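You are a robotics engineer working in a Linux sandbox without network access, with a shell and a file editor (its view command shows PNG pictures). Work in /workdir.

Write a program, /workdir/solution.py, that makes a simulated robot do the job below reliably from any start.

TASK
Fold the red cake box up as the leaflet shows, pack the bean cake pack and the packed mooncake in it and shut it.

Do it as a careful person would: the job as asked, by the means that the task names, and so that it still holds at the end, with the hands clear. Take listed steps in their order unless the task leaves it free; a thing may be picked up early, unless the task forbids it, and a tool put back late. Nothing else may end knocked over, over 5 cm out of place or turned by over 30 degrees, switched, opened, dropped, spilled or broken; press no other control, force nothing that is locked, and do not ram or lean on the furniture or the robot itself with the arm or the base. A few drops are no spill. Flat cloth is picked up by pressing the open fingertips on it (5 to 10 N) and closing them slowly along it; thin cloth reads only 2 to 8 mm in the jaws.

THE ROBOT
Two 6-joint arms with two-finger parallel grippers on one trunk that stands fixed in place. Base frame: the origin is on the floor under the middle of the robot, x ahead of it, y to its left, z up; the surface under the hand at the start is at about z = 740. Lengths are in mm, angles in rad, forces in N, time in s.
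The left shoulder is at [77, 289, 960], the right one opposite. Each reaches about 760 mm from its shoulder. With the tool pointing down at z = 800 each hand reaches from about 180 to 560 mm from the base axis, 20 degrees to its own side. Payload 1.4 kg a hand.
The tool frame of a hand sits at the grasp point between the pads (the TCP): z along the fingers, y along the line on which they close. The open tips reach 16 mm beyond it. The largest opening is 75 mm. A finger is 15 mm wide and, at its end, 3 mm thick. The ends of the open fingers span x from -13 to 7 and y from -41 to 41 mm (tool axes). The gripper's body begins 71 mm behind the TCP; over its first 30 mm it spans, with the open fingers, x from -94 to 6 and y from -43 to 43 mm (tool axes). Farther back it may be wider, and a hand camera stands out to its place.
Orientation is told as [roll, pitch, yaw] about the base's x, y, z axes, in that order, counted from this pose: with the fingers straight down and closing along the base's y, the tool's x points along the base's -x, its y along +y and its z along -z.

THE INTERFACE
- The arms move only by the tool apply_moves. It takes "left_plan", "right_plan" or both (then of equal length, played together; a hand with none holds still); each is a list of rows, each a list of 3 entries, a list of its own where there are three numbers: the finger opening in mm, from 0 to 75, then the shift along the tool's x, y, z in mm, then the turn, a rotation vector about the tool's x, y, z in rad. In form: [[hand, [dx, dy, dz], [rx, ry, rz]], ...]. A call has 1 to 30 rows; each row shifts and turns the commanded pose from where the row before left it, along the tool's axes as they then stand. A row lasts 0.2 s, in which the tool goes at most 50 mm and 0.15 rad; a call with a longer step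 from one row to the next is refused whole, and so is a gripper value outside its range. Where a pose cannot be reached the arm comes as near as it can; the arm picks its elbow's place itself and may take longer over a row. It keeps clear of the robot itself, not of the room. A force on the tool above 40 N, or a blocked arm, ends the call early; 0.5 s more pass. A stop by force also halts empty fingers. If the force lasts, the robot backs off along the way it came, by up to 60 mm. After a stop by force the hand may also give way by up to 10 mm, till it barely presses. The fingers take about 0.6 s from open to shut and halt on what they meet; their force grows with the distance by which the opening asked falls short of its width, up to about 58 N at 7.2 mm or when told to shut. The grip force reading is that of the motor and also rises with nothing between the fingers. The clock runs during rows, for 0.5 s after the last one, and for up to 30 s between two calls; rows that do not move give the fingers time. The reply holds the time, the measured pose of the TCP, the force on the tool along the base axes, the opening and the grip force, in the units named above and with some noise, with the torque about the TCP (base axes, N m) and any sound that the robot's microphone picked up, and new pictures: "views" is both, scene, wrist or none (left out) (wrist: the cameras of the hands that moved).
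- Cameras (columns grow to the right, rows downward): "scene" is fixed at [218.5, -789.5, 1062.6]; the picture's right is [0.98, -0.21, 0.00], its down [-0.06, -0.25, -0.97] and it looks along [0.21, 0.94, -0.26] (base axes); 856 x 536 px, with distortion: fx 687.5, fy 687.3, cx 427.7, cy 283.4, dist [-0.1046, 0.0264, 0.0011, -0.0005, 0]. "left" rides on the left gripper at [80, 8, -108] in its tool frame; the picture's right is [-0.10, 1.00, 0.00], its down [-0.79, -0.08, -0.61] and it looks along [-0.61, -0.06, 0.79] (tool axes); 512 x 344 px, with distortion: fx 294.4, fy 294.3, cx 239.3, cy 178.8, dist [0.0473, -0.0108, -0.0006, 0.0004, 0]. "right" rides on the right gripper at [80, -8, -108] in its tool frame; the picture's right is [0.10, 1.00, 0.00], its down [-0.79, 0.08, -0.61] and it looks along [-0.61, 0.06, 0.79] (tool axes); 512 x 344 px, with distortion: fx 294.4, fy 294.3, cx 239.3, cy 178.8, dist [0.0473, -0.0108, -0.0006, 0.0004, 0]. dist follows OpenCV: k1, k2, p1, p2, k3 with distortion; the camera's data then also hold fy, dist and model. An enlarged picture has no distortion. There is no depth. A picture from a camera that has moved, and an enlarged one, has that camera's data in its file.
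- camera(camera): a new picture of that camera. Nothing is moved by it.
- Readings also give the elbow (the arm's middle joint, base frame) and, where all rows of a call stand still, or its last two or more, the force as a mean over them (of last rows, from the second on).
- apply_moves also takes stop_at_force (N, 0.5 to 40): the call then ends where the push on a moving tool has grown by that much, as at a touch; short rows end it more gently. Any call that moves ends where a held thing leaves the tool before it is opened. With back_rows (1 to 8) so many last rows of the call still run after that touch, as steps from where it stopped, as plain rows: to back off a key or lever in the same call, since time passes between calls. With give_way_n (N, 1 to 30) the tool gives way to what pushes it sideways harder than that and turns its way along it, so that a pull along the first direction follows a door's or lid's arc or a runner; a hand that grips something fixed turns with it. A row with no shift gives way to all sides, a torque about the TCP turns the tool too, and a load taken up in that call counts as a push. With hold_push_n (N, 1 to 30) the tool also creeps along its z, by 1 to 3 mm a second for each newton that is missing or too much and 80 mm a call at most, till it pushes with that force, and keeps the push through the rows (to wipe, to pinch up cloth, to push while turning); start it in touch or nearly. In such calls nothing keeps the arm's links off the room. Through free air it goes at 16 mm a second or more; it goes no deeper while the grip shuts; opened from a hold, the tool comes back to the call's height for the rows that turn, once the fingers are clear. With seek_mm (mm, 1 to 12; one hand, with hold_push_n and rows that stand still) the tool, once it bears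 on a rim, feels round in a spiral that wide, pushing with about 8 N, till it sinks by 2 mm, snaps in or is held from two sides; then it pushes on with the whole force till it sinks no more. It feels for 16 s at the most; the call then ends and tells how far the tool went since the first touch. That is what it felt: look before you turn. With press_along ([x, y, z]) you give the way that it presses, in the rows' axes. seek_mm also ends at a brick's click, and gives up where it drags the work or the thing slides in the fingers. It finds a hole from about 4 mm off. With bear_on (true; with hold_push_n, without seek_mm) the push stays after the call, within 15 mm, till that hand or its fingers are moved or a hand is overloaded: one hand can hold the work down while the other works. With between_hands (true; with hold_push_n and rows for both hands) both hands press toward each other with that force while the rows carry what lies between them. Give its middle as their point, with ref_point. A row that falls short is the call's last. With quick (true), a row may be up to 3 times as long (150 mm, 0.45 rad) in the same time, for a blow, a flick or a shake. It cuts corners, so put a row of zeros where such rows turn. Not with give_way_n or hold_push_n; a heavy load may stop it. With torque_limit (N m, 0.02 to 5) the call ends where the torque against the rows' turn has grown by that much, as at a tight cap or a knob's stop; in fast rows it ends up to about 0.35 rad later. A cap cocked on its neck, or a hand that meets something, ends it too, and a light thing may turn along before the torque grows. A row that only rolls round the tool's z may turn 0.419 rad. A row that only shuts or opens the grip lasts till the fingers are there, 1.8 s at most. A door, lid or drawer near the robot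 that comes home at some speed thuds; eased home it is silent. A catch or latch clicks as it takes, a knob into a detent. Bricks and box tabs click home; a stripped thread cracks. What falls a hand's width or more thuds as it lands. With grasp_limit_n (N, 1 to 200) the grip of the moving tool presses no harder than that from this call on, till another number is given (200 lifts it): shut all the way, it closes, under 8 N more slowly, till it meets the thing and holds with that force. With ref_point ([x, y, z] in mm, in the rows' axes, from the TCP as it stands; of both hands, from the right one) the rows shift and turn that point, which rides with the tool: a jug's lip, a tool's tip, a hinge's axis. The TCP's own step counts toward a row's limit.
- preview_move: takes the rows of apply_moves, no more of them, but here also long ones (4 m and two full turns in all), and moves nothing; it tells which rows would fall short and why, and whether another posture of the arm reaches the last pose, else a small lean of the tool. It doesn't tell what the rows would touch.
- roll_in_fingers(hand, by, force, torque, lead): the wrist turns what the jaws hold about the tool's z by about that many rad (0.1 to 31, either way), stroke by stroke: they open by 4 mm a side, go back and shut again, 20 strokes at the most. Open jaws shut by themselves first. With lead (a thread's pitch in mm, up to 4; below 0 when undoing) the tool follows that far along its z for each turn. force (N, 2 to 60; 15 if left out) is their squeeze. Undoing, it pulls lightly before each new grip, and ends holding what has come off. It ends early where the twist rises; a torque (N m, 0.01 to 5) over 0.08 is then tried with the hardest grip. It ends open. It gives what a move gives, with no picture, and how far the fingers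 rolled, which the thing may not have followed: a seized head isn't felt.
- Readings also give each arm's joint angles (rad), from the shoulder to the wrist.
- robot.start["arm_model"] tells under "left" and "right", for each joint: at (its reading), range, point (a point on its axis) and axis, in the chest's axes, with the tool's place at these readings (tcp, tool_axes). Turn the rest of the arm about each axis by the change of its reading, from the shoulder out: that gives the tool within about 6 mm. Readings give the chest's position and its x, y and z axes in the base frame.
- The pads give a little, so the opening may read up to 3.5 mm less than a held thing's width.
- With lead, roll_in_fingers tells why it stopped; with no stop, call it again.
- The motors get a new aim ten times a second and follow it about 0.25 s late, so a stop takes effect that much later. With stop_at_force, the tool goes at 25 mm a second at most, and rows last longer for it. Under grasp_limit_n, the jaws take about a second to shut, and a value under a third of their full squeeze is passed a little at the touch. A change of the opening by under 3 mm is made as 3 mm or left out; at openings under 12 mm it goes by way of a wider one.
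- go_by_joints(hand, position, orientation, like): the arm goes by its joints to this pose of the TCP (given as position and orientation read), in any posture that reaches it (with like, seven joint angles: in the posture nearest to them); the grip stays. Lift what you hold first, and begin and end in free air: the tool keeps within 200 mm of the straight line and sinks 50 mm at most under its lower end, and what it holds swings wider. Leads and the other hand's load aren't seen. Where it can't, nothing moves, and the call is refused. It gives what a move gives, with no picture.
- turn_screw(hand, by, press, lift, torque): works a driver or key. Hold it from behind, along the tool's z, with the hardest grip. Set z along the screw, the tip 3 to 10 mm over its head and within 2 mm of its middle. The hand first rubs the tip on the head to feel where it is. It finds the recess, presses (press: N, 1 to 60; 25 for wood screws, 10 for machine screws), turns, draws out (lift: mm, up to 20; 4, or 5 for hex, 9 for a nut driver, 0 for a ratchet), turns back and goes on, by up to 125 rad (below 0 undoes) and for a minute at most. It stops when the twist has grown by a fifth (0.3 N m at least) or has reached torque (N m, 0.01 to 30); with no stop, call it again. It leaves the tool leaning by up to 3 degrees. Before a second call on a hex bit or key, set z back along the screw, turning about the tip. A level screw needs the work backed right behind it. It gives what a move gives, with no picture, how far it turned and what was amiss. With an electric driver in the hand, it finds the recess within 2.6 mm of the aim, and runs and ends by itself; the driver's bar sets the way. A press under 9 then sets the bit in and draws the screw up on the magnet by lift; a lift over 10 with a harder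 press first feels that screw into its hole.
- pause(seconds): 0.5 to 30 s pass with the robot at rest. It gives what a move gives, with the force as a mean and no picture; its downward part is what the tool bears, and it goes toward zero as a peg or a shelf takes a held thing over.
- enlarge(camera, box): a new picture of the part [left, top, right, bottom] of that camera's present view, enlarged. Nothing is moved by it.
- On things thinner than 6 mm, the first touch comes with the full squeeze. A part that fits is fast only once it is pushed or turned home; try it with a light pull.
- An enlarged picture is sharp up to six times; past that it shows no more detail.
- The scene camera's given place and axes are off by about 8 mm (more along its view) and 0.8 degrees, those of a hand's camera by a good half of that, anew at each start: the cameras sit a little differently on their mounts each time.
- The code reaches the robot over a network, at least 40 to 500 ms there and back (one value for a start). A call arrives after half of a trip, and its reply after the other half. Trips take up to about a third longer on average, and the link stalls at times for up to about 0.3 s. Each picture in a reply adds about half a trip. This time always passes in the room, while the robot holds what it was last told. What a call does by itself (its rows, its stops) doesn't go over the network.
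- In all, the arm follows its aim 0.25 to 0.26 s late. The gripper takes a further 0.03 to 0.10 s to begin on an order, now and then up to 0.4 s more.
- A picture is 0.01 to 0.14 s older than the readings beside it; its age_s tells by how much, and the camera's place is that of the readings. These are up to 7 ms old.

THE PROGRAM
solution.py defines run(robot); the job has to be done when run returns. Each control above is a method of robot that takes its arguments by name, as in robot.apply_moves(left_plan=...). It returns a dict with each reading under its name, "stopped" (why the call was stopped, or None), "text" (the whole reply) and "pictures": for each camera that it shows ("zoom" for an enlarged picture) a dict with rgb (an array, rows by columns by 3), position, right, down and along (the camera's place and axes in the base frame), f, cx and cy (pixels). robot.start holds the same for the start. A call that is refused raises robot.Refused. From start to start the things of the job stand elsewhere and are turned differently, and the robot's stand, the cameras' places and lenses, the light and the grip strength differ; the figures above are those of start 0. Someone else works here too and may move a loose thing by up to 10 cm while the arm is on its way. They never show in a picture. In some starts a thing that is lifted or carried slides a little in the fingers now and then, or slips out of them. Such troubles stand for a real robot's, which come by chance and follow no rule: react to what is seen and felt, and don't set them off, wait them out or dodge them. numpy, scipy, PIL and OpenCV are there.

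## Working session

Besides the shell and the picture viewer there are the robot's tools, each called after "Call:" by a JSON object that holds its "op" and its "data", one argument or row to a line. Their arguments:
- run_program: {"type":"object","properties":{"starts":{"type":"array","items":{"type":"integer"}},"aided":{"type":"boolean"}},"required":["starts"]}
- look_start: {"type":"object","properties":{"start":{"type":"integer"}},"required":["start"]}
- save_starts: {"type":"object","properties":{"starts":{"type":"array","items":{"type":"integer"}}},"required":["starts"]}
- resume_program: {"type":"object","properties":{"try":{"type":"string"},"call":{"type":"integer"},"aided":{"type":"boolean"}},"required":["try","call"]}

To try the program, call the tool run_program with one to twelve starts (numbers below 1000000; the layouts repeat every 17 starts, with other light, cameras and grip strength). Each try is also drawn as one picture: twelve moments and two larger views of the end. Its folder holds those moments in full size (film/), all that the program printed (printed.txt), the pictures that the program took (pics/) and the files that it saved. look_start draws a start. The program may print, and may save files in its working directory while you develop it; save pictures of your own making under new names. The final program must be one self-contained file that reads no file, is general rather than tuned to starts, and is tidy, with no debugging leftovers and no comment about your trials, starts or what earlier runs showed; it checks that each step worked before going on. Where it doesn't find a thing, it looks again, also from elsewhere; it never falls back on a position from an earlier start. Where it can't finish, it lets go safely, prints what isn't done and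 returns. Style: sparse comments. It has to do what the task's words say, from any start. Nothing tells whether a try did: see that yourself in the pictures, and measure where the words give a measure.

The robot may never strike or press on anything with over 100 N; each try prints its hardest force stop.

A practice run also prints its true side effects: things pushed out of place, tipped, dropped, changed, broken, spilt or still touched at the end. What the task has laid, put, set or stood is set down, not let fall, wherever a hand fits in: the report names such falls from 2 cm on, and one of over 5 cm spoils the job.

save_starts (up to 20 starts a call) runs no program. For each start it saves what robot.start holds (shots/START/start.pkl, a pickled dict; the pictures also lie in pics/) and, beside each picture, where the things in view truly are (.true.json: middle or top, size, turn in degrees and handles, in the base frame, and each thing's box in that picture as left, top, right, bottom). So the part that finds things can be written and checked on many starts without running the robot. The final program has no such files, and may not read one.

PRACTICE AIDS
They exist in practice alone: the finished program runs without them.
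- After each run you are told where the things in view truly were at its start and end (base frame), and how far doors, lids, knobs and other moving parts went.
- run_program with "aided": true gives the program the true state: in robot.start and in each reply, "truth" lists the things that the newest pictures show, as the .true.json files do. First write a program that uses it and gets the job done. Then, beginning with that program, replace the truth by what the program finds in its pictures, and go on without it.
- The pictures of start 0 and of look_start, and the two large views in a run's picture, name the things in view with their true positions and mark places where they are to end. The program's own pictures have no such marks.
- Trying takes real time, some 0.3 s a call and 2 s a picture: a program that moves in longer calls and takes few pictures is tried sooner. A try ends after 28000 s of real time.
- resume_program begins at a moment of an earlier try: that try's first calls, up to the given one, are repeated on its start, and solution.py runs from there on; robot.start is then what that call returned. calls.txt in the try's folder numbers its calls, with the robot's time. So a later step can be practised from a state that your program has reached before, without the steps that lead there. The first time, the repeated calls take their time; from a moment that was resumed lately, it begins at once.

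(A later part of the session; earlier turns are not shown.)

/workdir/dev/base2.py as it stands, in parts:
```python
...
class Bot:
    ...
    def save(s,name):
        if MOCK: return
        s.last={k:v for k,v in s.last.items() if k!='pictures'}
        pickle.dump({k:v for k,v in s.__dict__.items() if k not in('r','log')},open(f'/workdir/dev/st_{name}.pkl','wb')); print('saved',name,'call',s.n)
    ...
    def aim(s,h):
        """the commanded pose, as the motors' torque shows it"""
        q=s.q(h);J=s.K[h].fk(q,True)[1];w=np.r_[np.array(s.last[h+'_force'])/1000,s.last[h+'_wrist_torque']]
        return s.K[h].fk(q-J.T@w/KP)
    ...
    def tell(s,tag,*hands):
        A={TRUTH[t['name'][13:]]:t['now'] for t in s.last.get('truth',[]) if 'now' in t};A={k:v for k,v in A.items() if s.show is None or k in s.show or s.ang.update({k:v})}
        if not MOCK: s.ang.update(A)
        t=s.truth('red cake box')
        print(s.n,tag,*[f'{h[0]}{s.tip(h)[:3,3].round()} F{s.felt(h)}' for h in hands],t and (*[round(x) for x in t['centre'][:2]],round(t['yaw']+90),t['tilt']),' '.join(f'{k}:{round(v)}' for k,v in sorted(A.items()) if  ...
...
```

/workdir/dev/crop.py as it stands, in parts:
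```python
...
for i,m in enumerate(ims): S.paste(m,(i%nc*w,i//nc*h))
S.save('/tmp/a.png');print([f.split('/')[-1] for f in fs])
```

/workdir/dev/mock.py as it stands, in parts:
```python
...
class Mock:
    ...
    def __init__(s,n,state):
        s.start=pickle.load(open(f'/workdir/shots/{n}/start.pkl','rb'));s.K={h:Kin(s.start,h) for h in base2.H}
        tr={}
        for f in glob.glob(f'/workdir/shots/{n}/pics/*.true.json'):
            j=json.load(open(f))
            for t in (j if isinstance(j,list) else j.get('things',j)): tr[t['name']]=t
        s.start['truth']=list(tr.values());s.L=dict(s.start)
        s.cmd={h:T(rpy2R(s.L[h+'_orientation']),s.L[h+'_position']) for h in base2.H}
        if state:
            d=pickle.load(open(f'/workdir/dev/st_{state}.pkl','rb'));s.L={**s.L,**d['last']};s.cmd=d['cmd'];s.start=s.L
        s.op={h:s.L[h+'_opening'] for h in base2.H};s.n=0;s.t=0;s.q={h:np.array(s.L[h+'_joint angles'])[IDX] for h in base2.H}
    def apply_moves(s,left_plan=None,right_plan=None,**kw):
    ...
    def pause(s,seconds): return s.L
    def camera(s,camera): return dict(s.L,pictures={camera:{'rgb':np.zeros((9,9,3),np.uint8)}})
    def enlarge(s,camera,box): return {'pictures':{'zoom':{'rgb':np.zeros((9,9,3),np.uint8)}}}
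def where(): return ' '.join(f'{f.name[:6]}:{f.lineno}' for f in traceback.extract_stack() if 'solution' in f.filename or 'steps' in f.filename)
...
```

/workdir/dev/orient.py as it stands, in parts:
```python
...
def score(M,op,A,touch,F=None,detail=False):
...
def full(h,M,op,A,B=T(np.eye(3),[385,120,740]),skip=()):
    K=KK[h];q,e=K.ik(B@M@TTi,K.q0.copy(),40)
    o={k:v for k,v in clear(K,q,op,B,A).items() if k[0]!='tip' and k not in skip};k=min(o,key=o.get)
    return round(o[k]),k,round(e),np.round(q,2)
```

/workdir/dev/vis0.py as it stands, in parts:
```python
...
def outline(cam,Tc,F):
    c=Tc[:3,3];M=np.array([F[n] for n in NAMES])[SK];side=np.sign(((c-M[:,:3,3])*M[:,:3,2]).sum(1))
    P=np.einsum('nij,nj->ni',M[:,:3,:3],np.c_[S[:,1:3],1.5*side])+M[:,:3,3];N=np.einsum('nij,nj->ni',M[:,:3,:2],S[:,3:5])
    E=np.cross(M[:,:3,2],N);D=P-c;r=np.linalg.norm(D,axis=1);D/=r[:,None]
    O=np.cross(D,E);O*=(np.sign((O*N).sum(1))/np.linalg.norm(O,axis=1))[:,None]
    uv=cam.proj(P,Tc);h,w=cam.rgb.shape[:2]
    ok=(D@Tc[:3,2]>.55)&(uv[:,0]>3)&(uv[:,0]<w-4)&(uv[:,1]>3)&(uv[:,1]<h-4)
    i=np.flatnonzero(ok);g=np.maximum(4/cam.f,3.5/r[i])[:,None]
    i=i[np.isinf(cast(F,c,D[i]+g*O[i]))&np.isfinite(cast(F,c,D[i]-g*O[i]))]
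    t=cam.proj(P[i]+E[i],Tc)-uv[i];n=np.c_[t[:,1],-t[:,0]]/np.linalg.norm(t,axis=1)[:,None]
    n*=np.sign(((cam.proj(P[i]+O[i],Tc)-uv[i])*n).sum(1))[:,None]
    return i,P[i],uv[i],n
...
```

```bash
mkdir -p /workdir/dev/src; cd /workdir/dev/src; cat > a_geom.py <<'E'
"""Folds the cake box, packs the bean cake pack and the mooncake in it and shuts it.

Poses are those of the fingertips in the box's frame: u from front wall to lid, v to the left, z up from the table.
Lengths are in mm, forces in N and, outside the kinematics, angles in degrees.
"""
import re

import cv2
import numpy as np
from scipy.optimize import lsq_linear
from scipy.spatial.transform import Rotation

LEFT, RIGHT = 1, -1
HAND = {LEFT: 'left', RIGHT: 'right'}
TABLE = 740.0
UP = np.array([0, 0, 1.0])
DEG = np.pi / 180
FINGERS_DOWN = np.diag([-1.0, 1, -1])


class Trouble(Exception):
    pass


def frame(rotation=np.eye(3), origin=(0, 0, 0)):
    M = np.eye(4)
    M[:3, :3], M[:3, 3] = rotation, origin
    return M


def inv(M):
    return frame(M[:3, :3].T, -M[:3, :3].T @ M[:3, 3])


def apply(M, points):
    return np.asarray(points, float) @ M[:3, :3].T + M[:3, 3]


def turn(vector):
    return cv2.Rodrigues(np.asarray(vector, float))[0]


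def turn_of(R):
    return Rotation.from_matrix(R).as_rotvec()


def cos_sin(angle):
    return np.cos(angle * DEG), np.sin(angle * DEG)


def flat(x, y, yaw, z=TABLE):
    return frame(turn(yaw * DEG * UP), [x, y, z])


def xy_yaw(M):
    return np.array([M[0, 3], M[1, 3], np.arctan2(M[1, 0], M[0, 0]) / DEG])


def pose(u, v, z, yaw=0, pitch=0, roll=0):
    return frame(Rotation.from_euler('xyz', [roll, pitch, yaw], degrees=True).as_matrix() @ FINGERS_DOWN, [u, v, z])


def sided(s, u, v, z, yaw=0, pitch=0, roll=0):
    """A pose of the left hand, mirrored for the right one."""
    return pose(u, s * v, z, s * yaw, pitch, s * roll)


def shift(M, u=0, v=0, z=0):
    return frame(origin=[u, v, z]) @ M


def between(A, B, t):
    return frame(A[:3, :3] @ turn(t * turn_of(A[:3, :3].T @ B[:3, :3])), A[:3, 3] + t * (B[:3, 3] - A[:3, 3]))


def lookup(x, xs, rows):
    return [np.interp(x, xs, column) for column in np.array(rows, float).T]


def hinges(points, axes):
    """Twists (velocity at the origin, spin) of turns about these axes, as columns."""
    axes = np.atleast_2d(axes)
    return np.vstack([np.cross(points, axes).T, axes.T])


def slides(axes):
    return np.vstack([np.transpose(axes), np.zeros((3, len(axes)))])


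# ---------------------------------------------------------------- the arms

JOINTS = [0, 1, 3, 4, 5, 6]
TIP = frame(origin=[-1, 0, 16])
STIFFNESS = np.array([80, 80, 80, 10, 10, 10.0])
LAG_UP = np.array([5, 10, 8, 7, 8, 6]) * 1e-3
LAG_DOWN = np.array([5, 16, 6, 10, 7, 7]) * 1e-3


class Arm:
    def __init__(self, start, s):
        model = start['arm_model'][HAND[s]]
        chest = frame(np.array(start['chest axes']).T, start['chest position'])
        self.zero = np.array(model['at'])[JOINTS]
        self.range = np.array(model['range'])[JOINTS]
        self.points = apply(chest, model['point'])[JOINTS]
        axes = np.array(model['axis'])[JOINTS] @ chest[:3, :3].T
        self.axes = axes / np.linalg.norm(axes, axis=1)[:, None]
        self.home = chest @ frame(Rotation.from_matrix(np.array(model['tool_axes']).T).as_matrix(), model['tcp'])

    def chain(self, q):
        """The tool's pose, and each joint's point and axis."""
        R, p, points, axes = np.eye(3), np.zeros(3), [], []
        for point, axis, angle in zip(self.points, self.axes, q - self.zero):
            points.append(R @ point + p)
            axes.append(R @ axis)
            R = R @ turn(axis * angle)
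            p = points[-1] - R @ point
        return frame(R, p) @ self.home, np.array(points), np.array(axes)

    def tool(self, q):
        return self.chain(q)[0]

    def jacobian(self, q, at=TIP):
        M, points, axes = self.chain(q)
        M = M @ at
        return M, hinges(points - M[:3, 3], axes)

    def give(self, q, force):
        """How far the joints' aims must lead for the fingertips to push with this force."""
        return self.jacobian(q)[1][:3].T @ force / 1000 / STIFFNESS

    def solve(self, goal, q, force):
        """Joints that bring the fingertips to the goal; the orientation yields at the joints' limits."""
        give = self.give(q, force)
        low = self.range[:, 0] + 0.05 - np.minimum(give, 0) + [0, 0, 0.45, 0, 0, 0]
        high = self.range[:, 1] - 0.05 - np.maximum(give, 0)
        q = np.clip(q, low, high)
        for _ in range(40):
            M, J = self.jacobian(q)
            J[3:] *= 30
            error = np.r_[goal[:3, 3] - M[:3, 3], 30 * turn_of(goal[:3, :3] @ M[:3, :3].T)]
            step = np.linalg.solve(J.T @ J + np.eye(6), J.T @ error)
            if (q + step < low).any() or (q + step > high).any():
                step = lsq_linear(np.vstack([J, np.eye(6)]), np.r_[error, np.zeros(6)], (low - q, high - q), method='bvls').x
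            size = np.abs(step).max()
            q = q + step * 0.3 / max(size, 0.3)
            if size < 2e-5:
                break
        return q, np.linalg.norm(error[:3]), np.linalg.norm(error[3:]) / 30 / DEG


# ---------------------------------------------------------------- the box

def rectangle(u0, u1, v0, v1):
    return [(u0, v0), (u1, v0), (u1, v1), (u0, v1)]


class Panel:
    """A convex piece of the blank, creased along a line through `at`, across the direction `out`."""

    def __init__(self, parent, at, out, corners):
        self.parent, self.at, self.axis = parent, np.array([*at, 0.0]), np.array([out[1], -out[0], 0.0])
        p = np.array(corners, float)
        e = np.roll(p, -1, 0) - p
        self.corners = p if np.sum(p[:, 0] * e[:, 1] - p[:, 1] * e[:, 0]) > 0 else p[::-1]
        self.edges = np.roll(self.corners, -1, 0) - self.corners
        self.normals = self.edges[:, ::-1] * [1, -1] / np.linalg.norm(self.edges, axis=1)[:, None]

    def beyond(self, points):
        return (points @ self.normals.T - (self.normals * self.corners).sum(1)).max(1)


def cut_blank():
    ear = np.array([(64.5, 85), (127, 85), (124.5, 115), (111, 140), (67.5, 140), (64.5, 137)])
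    wing = np.array([(131, 77), (242.5, 77), (218.2, 133.4), (180, 133.4), (165, 124), (150, 112), (138, 98), (132, 86)])
    tuck = [(249.5, 72), (290, 72), (299.5, 68.7), (306.7, 61.7), (309.5, 52)]
    inner = np.array([(-58.5, 163.1), (58.5, 163.1), (55.5, 227.5), (-55.5, 227.5)])
    panels = {
        'base': Panel(None, (0, 0), (1, 0), rectangle(-61.5, 61.5, -88.2, 88.2)),
        'front': Panel('base', (-61.5, 0), (-1, 0), rectangle(-129.3, -61.5, -85, 85)),
        'back': Panel('base', (61.5, 0), (1, 0), rectangle(61.5, 129.6, -85, 85)),
        'lid': Panel('back', (129.6, 0), (1, 0), rectangle(129.6, 249.5, -77, 77)),
        'tuck': Panel('lid', (249.5, 0), (1, 0), tuck + [(u, -v) for u, v in tuck[::-1]]),
    }
    for s, side in HAND.items():
        for name, parent, v, corners in (
                (' front ear', 'front', 85, ear * [-1, 1]), (' back ear', 'back', 85, ear), (' wing', 'lid', 77, wing),
                (' outer', 'base', 88.2, rectangle(-62.7, 62.7, 88.2, 156.3)),
                (' top', side + ' outer', 156.3, rectangle(-59, 59, 156.3, 163.1)), (' inner', side + ' top', 163.1, inner)):
            panels[side + name] = Panel(parent, (0, s * v), (0, s), np.array(corners) * [1, s])
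    return panels


PANELS = cut_blank()
CREASES = list(PANELS)[1:]


def fold(angles, base=np.eye(4)):
    """For each panel, the map from the flat blank's middle plane to its place."""
    F = {'base': base @ frame(origin=1.5 * UP)}
    for name in CREASES:
        panel = PANELS[name]
        R = turn(panel.axis * angles.get(name, 0) * DEG)
        F[name] = F[panel.parent] @ frame(R, panel.at - R @ panel.at)
    return F


E
cat > b_see.py <<'E'
# ---------------------------------------------------------------- seeing

def rim_samples():
    """Points along the panels' edges: panel, u, v, outward normal, and whether the card is cut there."""
    rows = []
    for k, (name, panel) in enumerate(PANELS.items()):
        joined = [p for n, p in PANELS.items() if p.parent == name or n == panel.parent]
        for corner, edge, normal in zip(panel.corners, panel.edges, panel.normals):
            count = int(np.linalg.norm(edge) / 4)
            for u, v in corner + (np.arange(count)[:, None] + 0.5) / max(count, 1) * edge:
                notch = name == 'front' and abs(v) < 15 and u < -100
                tab = abs(v) > 225 and 19 < abs(u) < 46
                if not notch and not tab:
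                    rows.append([k, u, v, *normal, all(p.beyond(np.array([[u, v]]) + normal)[0] > 0 for p in joined)])
    return np.array(rows)


def face_samples():
    grid = np.mgrid[-130:310:16, -232:233:16].reshape(2, -1).T
    return np.array([[k, u, v] for k, panel in enumerate(PANELS.values()) for u, v in grid[panel.beyond(grid) < -4]])


RIM, FACE = rim_samples(), face_samples()


def depth(F, eye, rays):
    """How far each ray goes till it meets the box."""
    nearest = np.full(len(rays), np.inf)
    for name, M in F.items():
        o, d = (eye - M[:3, 3]) @ M[:3, :3], rays @ M[:3, :3]
        t = -o[2] / (d[:, 2] + 1e-12)
        hit = (t > 0) & (PANELS[name].beyond(o[:2] + t[:, None] * d[:, :2]) < 0.8)
        nearest[hit] = np.minimum(nearest, t)[hit]
    return nearest


def redness(rgb):
    return (rgb[..., 0] - rgb[..., 1]) / (rgb[..., 0] + rgb[..., 1] + 12)


def is_red(rgb):
    return (redness(rgb) > 0.25) & (rgb[..., 1] - rgb[..., 2] < 0.14 * rgb[..., 0] + 4)


def is_hand(rgb):
    return (rgb.max(-1) < 95) & (redness(rgb) < 0.22) & (rgb[..., 2] - rgb[..., 0] < 0.2 * rgb[..., 2] + 4)


class Shot:
    """A picture of a hand's camera, with the readings that go with it."""

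    def __init__(self, reply, s, arm):
        picture, hand = reply['pictures'][HAND[s]], HAND[s]
        self.s, self.opening = s, reply[hand + '_opening']
        self.rgb = cv2.GaussianBlur(picture['rgb'].astype(np.float32), (0, 0), 0.7)
        self.focal, self.centre = np.array([picture['f'], picture['fy']]), np.array([picture['cx'], picture['cy']])
        self.dist = picture['dist']
        self.q, self.load = joints(reply, s), joint_load(reply, s, arm)

    def project(self, camera, points):
        p = (points - camera[:3, 3]) @ camera[:3, :3]
        x, y = (p[..., k] / np.maximum(p[..., 2], 1e-3) for k in (0, 1))
        r = np.minimum(x * x + y * y, 2)
        k1, k2, p1, p2, k3 = self.dist
        g = 1 + r * (k1 + r * (k2 + r * k3))
        bent = [x * g + 2 * p1 * x * y + p2 * (r + 2 * x * x), y * g + 2 * p2 * x * y + p1 * (r + 2 * y * y)]
        return np.stack(bent, -1) * self.focal + self.centre

    def inside(self, pixels, margin=3):
        return ((pixels > margin) & (pixels < np.array(self.rgb.shape[1::-1]) - 1 - margin)).all(-1)

    def colours(self, pixels):
        p = np.clip(pixels, -9, 9999).astype(np.float32).reshape(len(pixels), -1, 2)
        rgb = cv2.remap(self.rgb, p[..., 0], p[..., 1], cv2.INTER_LINEAR, borderMode=cv2.BORDER_REPLICATE)
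        return rgb.reshape(*pixels.shape[:-1], 3)

    def redmap(self, pixels):
        """1 on red, -1 on anything else, 0 where the picture doesn't tell."""
        rgb = self.colours(pixels)
        return np.where(is_red(rgb), 1, np.where(is_hand(rgb), 0, -1)) * self.inside(pixels)

    def rim(self, camera, F):
        """The edges that should show: the box's outline, and cut edges in front of more card."""
        eye = camera[:3, 3]
        panel = RIM[:, 0].astype(int)
        M = np.array(list(F.values()))[panel]
        face = M[:, :3, 2] * np.sign(((eye - M[:, :3, 3]) * M[:, :3, 2]).sum(1))[:, None]
        middle = np.einsum('nij,nj->ni', M[:, :3, :2], RIM[:, 1:3]) + M[:, :3, 3]
        out = np.einsum('nij,nj->ni', M[:, :3, :2], RIM[:, 3:5])
        keep = self.inside(self.project(camera, middle), 5) & ((middle - eye) @ camera[:3, 2] > 20)
        panel, face, middle, out, cut = panel[keep], face[keep], middle[keep], out[keep], RIM[keep, 5] > 0
        distance = np.linalg.norm(middle - eye, axis=1)
        ray = (middle - eye) / distance[:, None]
        across = np.cross(ray, np.cross(face, out))
        across *= (np.sign((across * out).sum(1)) / np.linalg.norm(across, axis=1))[:, None]
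        probe = across * np.maximum(3.5 / self.focal[0], 3.5 / distance)[:, None]
        outside, within, here = depth(F, eye, np.vstack([ray + probe, ray - probe, ray])).reshape(3, -1)
        outline = np.isinf(outside) & np.isfinite(within)
        width = -3 * (ray * out).sum(1) * self.focal[0] / distance
        strip = cut & ~outline & (width > 2) & (here > distance - 4) & (outside > distance - 4)
        keep = outline | strip
        points = (middle + 1.5 * face * outline[:, None])[keep]
        pixels = self.project(camera, points)
        along = self.project(camera, points + np.cross(face, out)[keep]) - pixels
        normal = along[:, ::-1] * [1, -1] / np.linalg.norm(along, axis=1)[:, None]
        normal *= np.sign(((self.project(camera, points + across[keep]) - pixels) * normal).sum(1))[:, None]
        return panel[keep], points, pixels, normal, np.where(strip, width, 0)[keep]

    def find(self, pixels, normal, width, reach):
        """Offsets along the normals to the nearest edge of red, or to the nearest cut edge where width is given."""
        pad = 16
        steps = np.arange(-2 * np.ceil(np.max(reach)) - pad, 2 * np.ceil(np.max(reach)) + pad + 1) / 2
        rgb = self.colours(pixels[:, None] + steps[None, :, None] * normal[:, None])
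        red, hand, ratio, level = is_red(rgb), is_hand(rgb), redness(rgb), rgb[..., 0] - rgb[..., 1]
        rows, mid = np.arange(len(pixels))[:, None], np.arange(pad, len(steps) - pad)[None]
        gap = np.clip(np.round(width + 3), 6, pad - 2).astype(int)[:, None]
        strip = width[:, None] > 0

        def strength(at):
            dip = sum(ratio[rows, at + k * gap] / 2 - ratio[rows, at + k * (gap // 4)] / 2 for k in (-1, 1))
            return np.where(strip, dip, level[rows, at - 1] - level[rows, at + 1])

        before, peak, after = strength(mid - 1), strength(mid), strength(mid + 1)
        ends = (ratio[rows, mid + gap] < 0.15) & ~hand[rows, mid + gap]
        ends &= peak > 0.17 * (level[rows, mid - gap] - level[rows, mid + gap])
        dips = red[rows, mid + gap] & (peak > 0.09)
        good = red[rows, mid - gap] & np.where(strip, dips, ends) & (peak >= before) & (peak > after)
        good &= np.abs(steps[mid]) <= np.reshape(reach, (-1, 1))
        best = rows, np.where(good, np.abs(steps[mid]), 1e9).argmin(1)[:, None]
        offset = steps[best[1] + pad] + 0.25 * (before - after)[best] / ((before - 2 * peak + after)[best] - 1e-9)
        centre = len(steps) // 2
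        return offset[:, 0], good.any(1), hand[:, centre - 7] | hand[:, centre + 7]


def joints(reply, s):
    return np.array(reply[HAND[s] + '_joint angles'])[JOINTS]


def joint_load(reply, s, arm):
    wrench = np.r_[np.array(reply[HAND[s] + '_force']) / 1000, reply[HAND[s] + '_wrist_torque']]
    return -arm.jacobian(joints(reply, s), np.eye(4))[1].T @ wrench


def read_pose(reply, s):
    R = Rotation.from_euler('xyz', reply[HAND[s] + '_orientation']).as_matrix()
    return frame(R @ FINGERS_DOWN, reply[HAND[s] + '_position'])


def fingertip_pixel(brightness, near):
    corner = np.round(near).astype(int) - [40, 36]
    window = brightness[corner[1]:corner[1] + 84, corner[0]:corner[0] + 80]
    window = cv2.resize(window, None, fx=4, fy=4, interpolation=cv2.INTER_CUBIC)
    dark, light = np.percentile(window, [3, 70])
    for _ in range(2):
        labels = cv2.connectedComponents((window < (dark + light) / 2).astype(np.uint8))[1]
        y, x = np.nonzero(labels == np.bincount(labels[-1], minlength=2)[1:].argmax() + 1)
        if len(y) < 200 or y.min() < 20 or y.min() > len(window) - 30:
            raise Trouble('the fingertips do not show in the pictures')
        top, column = y.min(), x[(y >= y.min() + 4) & (y < y.min() + 12)].mean()
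        strip = window[:, max(int(column) - 3, 0):int(column) + 4]
        dark, light = np.median(strip[top + 16:top + 28]), np.median(strip[top - 20:top - 8])
    return corner + np.array([column + 0.5, top]) / 4 - 0.5


# An arm's errors: joint offsets, sag, yield under load, the offsets' local part, its foot and its camera's mount.
ARM_MEAN = np.r_[np.zeros(6), 0, 0.06, 0.02, 0.12, 0.03, 0, np.array([-1.5, -1, -0.7, -4.5, -8, -8]) * 1e-3, np.zeros(18)]
LOCAL_SD = np.array([0.1, 0.1, 0.12, 0.25, 0.25, 0.25]) * DEG
ARM_SD = np.r_[np.full(6, 2 * DEG), np.full(6, 0.05), np.array([1, 0.7, 0.7, 2, 3, 4]) * 1e-3, LOCAL_SD,
               4, 4, 4, np.full(3, 0.6 * DEG), 4, 4, 8, np.full(3, 0.6 * DEG)]
ARM = {LEFT: np.arange(36), RIGHT: np.arange(36, 72)}
BOX = np.arange(72, 78)
CREASE = {name: 78 + k for k, name in enumerate(CREASES)}


class Belief:
    """A Kalman estimate of the arms' errors, the box's place and the angles of its creases."""

    def __init__(self, start):
        self.arms = {s: Arm(start, s) for s in HAND}
        self.mounts, self.last_q = {}, {s: joints(start, s) for s in HAND}
        for s, hand in HAND.items():
            picture = start['pictures'][hand]
            axes = Rotation.from_matrix(np.array([picture[k] for k in ('right', 'down', 'along')]).T).as_matrix()
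            self.mounts[s] = inv(read_pose(start, s)) @ frame(axes, picture['position'])
        self.x = np.r_[ARM_MEAN, ARM_MEAN, np.zeros(6 + len(CREASES))]
        self.P = np.diag(np.r_[ARM_SD, ARM_SD, 20, 20, 0.2, 0.05, 0.05, 8, np.full(len(CREASES), 0.1)] ** 2)

    def __getitem__(self, crease):
        return self.x[CREASE[crease]]

    def sd(self, crease):
        return np.sqrt(self.P[CREASE[crease], CREASE[crease]])

    @property
    def place(self):
        return self.x[BOX[[0, 1, 5]]]

    def reset(self, index, mean, sd):
        self.x[index] = mean
        self.P[index, :] = self.P[:, index] = 0
        self.P[index, index] = np.square(sd)

    def expect(self, creases):
        for name, (mean, sd) in creases.items():
            self.reset(CREASE[name], mean, sd)

    def loosen(self, mm, tilt):
        """The box may have moved by about so much, and may be tilted."""
        planar, angles = BOX[[0, 1, 5]], list(CREASE.values())
        self.P[planar, planar] += np.square([mm, mm, 0.35 * mm])
        self.P[angles, angles] += (0.25 * tilt) ** 2
        self.reset(BOX[2:5], 0, [1.5 * tilt, tilt, tilt])

    def nearness(self, s, q):
        return np.exp(-np.linalg.norm(q - self.last_q[s]) / 0.8)

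    def tool(self, s, q, load=0, x=None):
        """The tool's true pose at these joint readings, and its twists by the arm's errors."""
        offset, sag, give, local, foot = (self.x if x is None else x)[ARM[s][:30]].reshape(5, 6)
        arm = self.arms[s]
        M, points, axes = arm.chain(q)
        lever = (np.cross(apply(M, [-44, 0, -100]) - points, -UP) * axes).sum(1) / 1000
        M, points, axes = arm.chain(q + offset + sag * lever + give * load + local * self.nearness(s, q))
        R, G = turn(foot[3:]), hinges(points, axes)
        twists = np.hstack([G, G * lever, G * load, G, slides(np.eye(3)), hinges(points[0], np.eye(3))])
        return frame(R, foot[:3] + points[0] - R @ points[0]) @ M, twists

    def camera(self, shot, x=None):
        x = self.x if x is None else x
        M, twists = self.tool(shot.s, shot.q, shot.load, x)
        mount = x[ARM[shot.s][30:]]
        C = M @ self.mounts[shot.s] @ frame(turn(mount[3:]), mount[:3])
        G = np.zeros((6, len(x)))
        G[:, ARM[shot.s]] = np.hstack([twists, slides(C[:3, :3].T), hinges(C[:3, 3], C[:3, :3].T)])
        return C, G

    def panels(self, x=None):
        x = self.x if x is None else x
        u, v, z, roll, pitch, yaw = x[BOX]
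        return fold({name: x[k] for name, k in CREASE.items()}, flat(u, v, yaw, TABLE + z) @ frame(turn([roll * DEG, pitch * DEG, 0])))

    def panel_twists(self, F):
        B = F['base']
        G = {'base': np.zeros((6, len(self.x)))}
        G['base'][:, BOX] = np.hstack([slides(np.eye(3)), hinges(B[:3, 3], B[:3, :3].T) * DEG])
        for name, k in CREASE.items():
            panel = PANELS[name]
            G[name] = G[panel.parent].copy()
            G[name][:, [k]] = hinges(apply(F[name], panel.at), F[name][:3, :3] @ panel.axis) * DEG
        return np.array(list(G.values()))

    def see_fingertips(self, shots):
        """Where the open fingertips stand in these pictures of one hand tells how its camera sits."""
        shot = shots[0]
        index = ARM[shot.s][30:]
        brightness = np.percentile([s.rgb.max(2) for s in shots], 80, axis=0).astype(np.float32)
        tips = np.array([[6, side * (shot.opening / 2 + 1.5), 16] for side in (-1, 1)])

        def pixels(mount):
            return shot.project(self.mounts[shot.s] @ frame(turn(mount[3:]), mount[:3]), tips).ravel()

        seen = np.concatenate([fingertip_pixel(brightness, near) for near in pixels(np.zeros(6)).reshape(2, 2)])
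        x, H = self.x, np.zeros((4, len(self.x)))
        for _ in range(4):
            H[:, index] = np.transpose([pixels(x[index] + step) - pixels(x[index]) for step in np.eye(6) * 1e-3]) * 1e3
            gain = self.P @ H.T @ np.linalg.inv(H @ self.P @ H.T + 0.7 * np.eye(4))
            x = self.x + gain @ (seen - pixels(x[index]) + H @ (x - self.x))
        self.x, self.P = x, self.P - gain @ H @ self.P

    def refine(self, shots, x, reaches):
        """Draws the model's edges onto the pictures' edges, searching less widely each round."""
        prior = np.linalg.inv(self.P)
        for limit in reaches:
            F = self.panels(x)
            twists, parts = self.panel_twists(F), []
            for shot in shots:
                C, G = self.camera(shot, x)
                panel, points, pixels, normal, width = shot.rim(C, F)
                if len(panel):
                    g = np.stack([((shot.project(C, points + e / 10) - pixels) * normal).sum(1) * 10 for e in np.eye(3)], 1)
                    J = np.einsum('ni,nij->nj', np.c_[g, np.cross(points, g)], twists[panel] - G)
                    reach = np.clip(3 * np.sqrt((J @ self.P * J).sum(1)), min(4, limit), limit)
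                    offset, found, _ = shot.find(pixels, normal, width, reach)
                    parts.append(np.c_[offset, reach, 1 + np.linalg.norm(g, axis=1), J][found])
            data = np.vstack(parts + [np.zeros((0, 3 + len(x)))])
            (offset, reach, noise), J, step = data[:, :3].T, data[:, 3:], np.zeros(len(x))
            for _ in range(6):
                weight = (1 + ((offset - J @ step) / (0.35 * reach)) ** 2) ** -2 / np.maximum(noise, reach / 3) ** 2
                information = prior + J.T @ (J * weight[:, None])
                step = np.linalg.solve(information, J.T @ (weight * offset) + prior @ (self.x - x))
            x = x + step
        return x, information

    def support(self, shots, x, names=PANELS):
        """How many of these panels' edge samples the pictures bear out, how many should show, and a score."""
        F, wanted = self.panels(x), np.array([name in names for name in PANELS])
        M = np.array(list(F.values()))[FACE[:, 0].astype(int)]
        faces = (np.einsum('nij,nj->ni', M[:, :3, :2], FACE[:, 1:]) + M[:, :3, 3])[wanted[FACE[:, 0].astype(int)]]
        hits = due = amiss = 0
        for shot in shots:
            C = self.camera(shot, x)[0]
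            panel, _, pixels, normal, width = shot.rim(C, F)
            if len(panel):
                offset, found, hidden = shot.find(pixels, normal, width, 4)
                hits += (found * np.exp(-offset ** 2 / 12))[wanted[panel]].sum()
                due += ((found | ~hidden) & wanted[panel]).sum()
            amiss += (shot.redmap(shot.project(C, faces)) < 0).sum() if len(faces) else 0
        return hits, due, hits - 0.25 * due - amiss

    def scan_crease(self, shots, x, name):
        k, sd = CREASE[name], self.sd(name)
        angles = np.arange(max(self.x[k] - 2.6 * sd, -40), min(self.x[k] + 2.6 * sd, 180), 1.5)
        trials = np.tile(x, (len(angles), 1))
        trials[:, k] = angles
        scores = [self.support(shots, trial)[2] - 0.7 * ((trial[k] - self.x[k]) / sd) ** 2 for trial in trials]
        return trials[np.argmax(scores)]

    def scan_place(self, shots, x, mm, degrees):
        """The place nearby at which the box covers red and has none around it."""
        F = self.panels(x)
        M = np.array(list(F.values()))[FACE[:, 0].astype(int)]
        faces = np.einsum('nij,nj->ni', M[:, :3, :2], FACE[:, 1:]) + M[:, :3, 3]
        M = np.array(list(F.values()))[RIM[::2, 0].astype(int)]
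        halo = np.einsum('nij,nj->ni', M[:, :3, :2], RIM[::2, 1:3] + 12 * RIM[::2, 3:5]) + M[:, :3, 3]
        views = []
        for shot in shots:
            C = self.camera(shot, x)[0]
            clear = halo[np.isinf(depth(F, C[:3, 3], halo - C[:3, 3]))]
            views.append((shot, C, np.vstack([faces[::2], clear]), np.r_[np.ones(len(faces[::2])), -np.ones(len(clear))]))
        here = best = x[BOX[[0, 1, 5]]]
        while mm > 8:
            grid = np.mgrid[-mm:mm:15j, -mm:mm:15j, 0:0:1j].reshape(3, -1).T + [*best[:2], 0]
            scores = []
            for yaw in best[2] + np.linspace(-degrees, degrees, 13):
                total = 0
                for shot, C, points, sign in views:
                    turned = apply(flat(0, 0, yaw) @ inv(flat(*here)), points)
                    total = total + np.minimum(shot.redmap(shot.project(C, turned + grid[:, None])) * sign, 0.4).sum(1)
                scores.append((total.max(), *grid[total.argmax(), :2], yaw))
            best, mm, degrees = np.array(max(scores)[1:]), mm / 4, degrees / 4
        x = x.copy()
        x[BOX[[0, 1, 5]]] = best
        return x

    def see(self, shots, search=None):
        """Takes in these pictures, if the model can be made to match them."""
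        for shot in shots:
            local, keep = ARM[shot.s][18:24], 0.85 * self.nearness(shot.s, shot.q)
            self.x[local] *= keep
            self.P[local, :] *= keep
            self.P[:, local] *= keep
            self.P[local, local] += (1 - keep ** 2) * LOCAL_SD ** 2
            self.last_q[shot.s] = shot.q
        if search:
            self.x = self.scan_place(shots, self.x, *search)
            self.reset(BOX[[0, 1, 5]], self.place, [15, 15, 5])
        unsure = [name for name in CREASES if self.sd(name) > 4]
        x, information = self.refine(shots, self.x, (28, 22, 16, 11, 7, 5, 3, 3))
        for _ in range(2 if unsure else 0):
            for name in unsure:
                x = self.scan_crease(shots, x, name)
            x, information = self.refine(shots, x, (9, 6, 4, 3, 3))
        hits, due, _ = self.support(shots, x)
        if hits < max(25, 0.5 * due):
            return False
        self.x, self.P = x, np.linalg.inv(information)
        return True


E
cat > /workdir/dev/build.sh <<'E'
cat /workdir/dev/src/*.py > /workdir/dev/main.py
E
sh /workdir/dev/build.sh; cat > /workdir/dev/dbg.py <<'E'
from main import *
from PIL import Image
def overlay(bel,shot,x=None,text=''):
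    im=shot.rgb.clip(0,255).astype(np.uint8).copy();C=bel.camera(shot,x)[0];p,_,px,n,w=shot.rim(C,bel.panels(x))
    if len(p):
        o,f,h=shot.find(px,n,w,3)
        for a,ff,hh,ww in zip(px,f,h,w): cv2.circle(im,tuple(int(round(t)) for t in a),1,((0,255,255) if ww else (0,255,0)) if ff else (120,120,120) if hh else (255,255,0),-1)
    cv2.putText(im,text,(4,338),0,.45,(255,255,255));return im
def sheet(ims,nc=4,f='/tmp/a.png'):
    ims=list(ims)+[ims[0]*0]*(-len(ims)%nc);Image.fromarray(np.vstack([np.hstack(ims[k:k+nc]) for k in range(0,len(ims),nc)])).save(f)
E
cat > /tmp/t5.py <<'E'
import sys;sys.path.insert(0,'/workdir/dev')
from dbg import *
import pickle,time
np.set_printoptions(precision=1,suppress=True,linewidth=200)
st,D=pickle.load(open('/workdir/runs/080_start1/cal.pkl','rb'))
bel=Belief(st);S={1:[],-1:[]}
for d in D:
    s=1 if d['h']=='left' else -1;S[s].append(Shot({**d['r'],'pictures':{d['h']:d['pic']}},s,bel.arms[s]))
for s in S: bel.see_fingertips([x for x in S[s] if x.opening>70][:6]);print(bel.x[ARM[s][30:33]],bel.x[ARM[s][33:]]/DEG)
bel.x[BOX[:2]]=330,100;t=time.time()
print(bel.see([S[1][0],S[-1][0]],(200,45)),bel.place,time.time()-t)
for s in S:
    for i in (5,9,12,15,1,20,22)+tuple(range(2,40,3)):
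        sh=S[s][i];t0=(bel.tool(s,sh.q,sh.load)[0]@TIP)[:3,3];ok=bel.see([sh]);t1=(bel.tool(s,sh.q,sh.load)[0]@TIP)[:3,3]
        print(i,ok or 'NO',t1-t0,'' if i<25 else round(t1[2]-740,1),end=' | ')
    print('\n',bel.place,bel.x[ARM[s][:6]]/DEG,bel.x[ARM[s][6:12]]*100,bel.x[ARM[s][12:18]]*1e3,bel.x[ARM[s][24:27]],bel.x[ARM[s][27:30]]/DEG,bel.x[ARM[s][30:33]],bel.x[ARM[s][33:]]/DEG)
print(time.time()-t);pickle.dump(bel,open('/tmp/bel1.pkl','wb'))
E
cd /workdir; python3 /tmp/t5.py
```

```text
[-0.   0.6  1.6] [-0.  -0.   0.2]
[ 7.4 -1.6 -3.6] [ 0.1  0.5 -0.1]
True [378.5 118.3   7.5] 0.895958423614502
5 True [ 1.2 -1.4  2.3]  | 9 True [-1.7 -0.9  0.3]  | 12 True [-1.5 -0.1  2.3]  | 15 True [ 1.1 -2.8  0.9]  | 1 True [0.5 0.1 1.6]  | 20 True [-1.8 -0.2 -0.5]  | 22 True [ 0.   0.4 -0.6]  | 2 True [-1.1  0.8 -1.1]  | 5 True [1.2 0.3 0.2]  | 8 True [ 0.6 -0.3  0.2]  | 11 True [-0.4 -0.3  0.6]  | 14 True [ 1.3 -0.5  1.2]  | 17 True [ 1.1 -0.7  0.4]  | 20 True [-1.1 -0.2 -0. ]  | 23 True [0.4 0.6 0.2]  | 26 True [-1.6  0.5 -1.5] 3.8 | 29 True [ 0.5 -0.4  0.1] 3.9 | 32 True [-1.3 -0.1  0.6] 31.3 | 35 True [-0.2 -0.1  0.3] 7.7 | 38 True [ 0.8  0.9 -0.1] 7.8 | 
 [379.9 116.5   8.2] [ 1.1 -1.8  0.3 -2.4 -0.8 -0.4] [ 0.   6.9  3.2 11.8  4.9  0. ] [-2.  -0.4 -0.2 -2.7 -9.6 -6.6] [-1.8  2.1  1.7] [ 0.3 -0.1 -0.1] [0.8 1.1 2.6] [ 0.1 -0.3  0.1]
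5 True [ 3.8  3.5 -1.3]  | 9 True [-0.9  2.5  2.6]  | 12 True [-2.5  0.4  3.8]  | 15 True [-1.2  3.3  0.7]  | 1 True [-0.6 -0.2  0.9]  | 20 True [-0.3 -0.9 -0.7]  | 22 True [ 0.2  0.2 -0.6]  | 2 True [ 1.3 -1.7  0. ]  | 5 True [ 0.1 -0.6 -1.1]  | 8 True [-0.2 -1.  -1.5]  | 11 True [-1.9  0.5  1.2]  | 14 True [3.9 4.4 4.6]  | 17 True [-0.4  1.7  2.6]  | 20 True [-0.5 -0.6 -0.6]  | 23 True [2.4 0.8 1.8]  | 26 True [-0.4 -1.4 -0.5] 3.8 | 29 True [-0.  -0.3 -0.1] 4.2 | 32 True [-0.2 -0.2  1. ] 24.5 | 35 True [-2.2 -1.4 -1.2] 8.1 | 38 True [2.5 1.2 1.3] 7.8 | 
 [381.8 117.    8.8] [-0.7 -0.1 -0.5  1.7  1.  -2.6] [ 0.   4.5 -2.4 14.8  3.4  0. ] [-1.8 -1.2 -0.7 -4.5 -7.7 -6.9] [0.5 1.3 2. ] [-0.8 -0.8 -0.1] [ 6.7 -2.1 -1.3] [-0.2  0.6  0. ]
3.7234561443328857
```

```bash
cd /workdir; ls dev dev/src; wc -l dev/*.py dev/src/*.py
```

```text
dev:
__pycache__
base0.py
base1.py
base2.py
boxm.py
build.sh
cam0.py
crop.py
dbg.py
exp_lid.py
exp_lift.py
exp_main.py
fit_outline.py
kin.py
main.py
mock.py
orient.py
sheet.py
src
st_a1.pkl
st_a2.pkl
st_b1.pkl
st_b2.pkl
st_b3.pkl
st_b4.pkl
st_b5.pkl
st_b6.pkl
st_b7.pkl
st_b8.pkl
st_c10.pkl
st_c11.pkl
st_c12.pkl
st_c13.pkl
st_c14.pkl
st_c15.pkl
st_c16.pkl
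st_c17.pkl
st_c17b.pkl
st_c18.pkl
st_c19.pkl
st_c20.pkl
st_c21.pkl
st_c22.pkl
st_c5.pkl
st_c6.pkl
st_c7.pkl
st_c8.pkl
st_c9.pkl
st_c9b.pkl
st_d0.pkl
st_d3.pkl
st_e1.pkl
steps.py
steps_078.py
steps_old.py
vis0.py

dev/src:
a_geom.py
b_see.py
    27 dev/base0.py
    37 dev/base1.py
   121 dev/base2.py
    56 dev/boxm.py
    18 dev/cam0.py
     8 dev/crop.py
    10 dev/dbg.py
    20 dev/exp_lid.py
    22 dev/exp_lift.py
    11 dev/exp_main.py
    53 dev/fit_outline.py
    56 dev/kin.py
   576 dev/main.py
    75 dev/mock.py
    48 dev/orient.py
    13 dev/sheet.py
   238 dev/steps.py
   238 dev/steps_078.py
    89 dev/steps_old.py
    58 dev/vis0.py
   207 dev/src/a_geom.py
   369 dev/src/b_see.py
  2350 total
```

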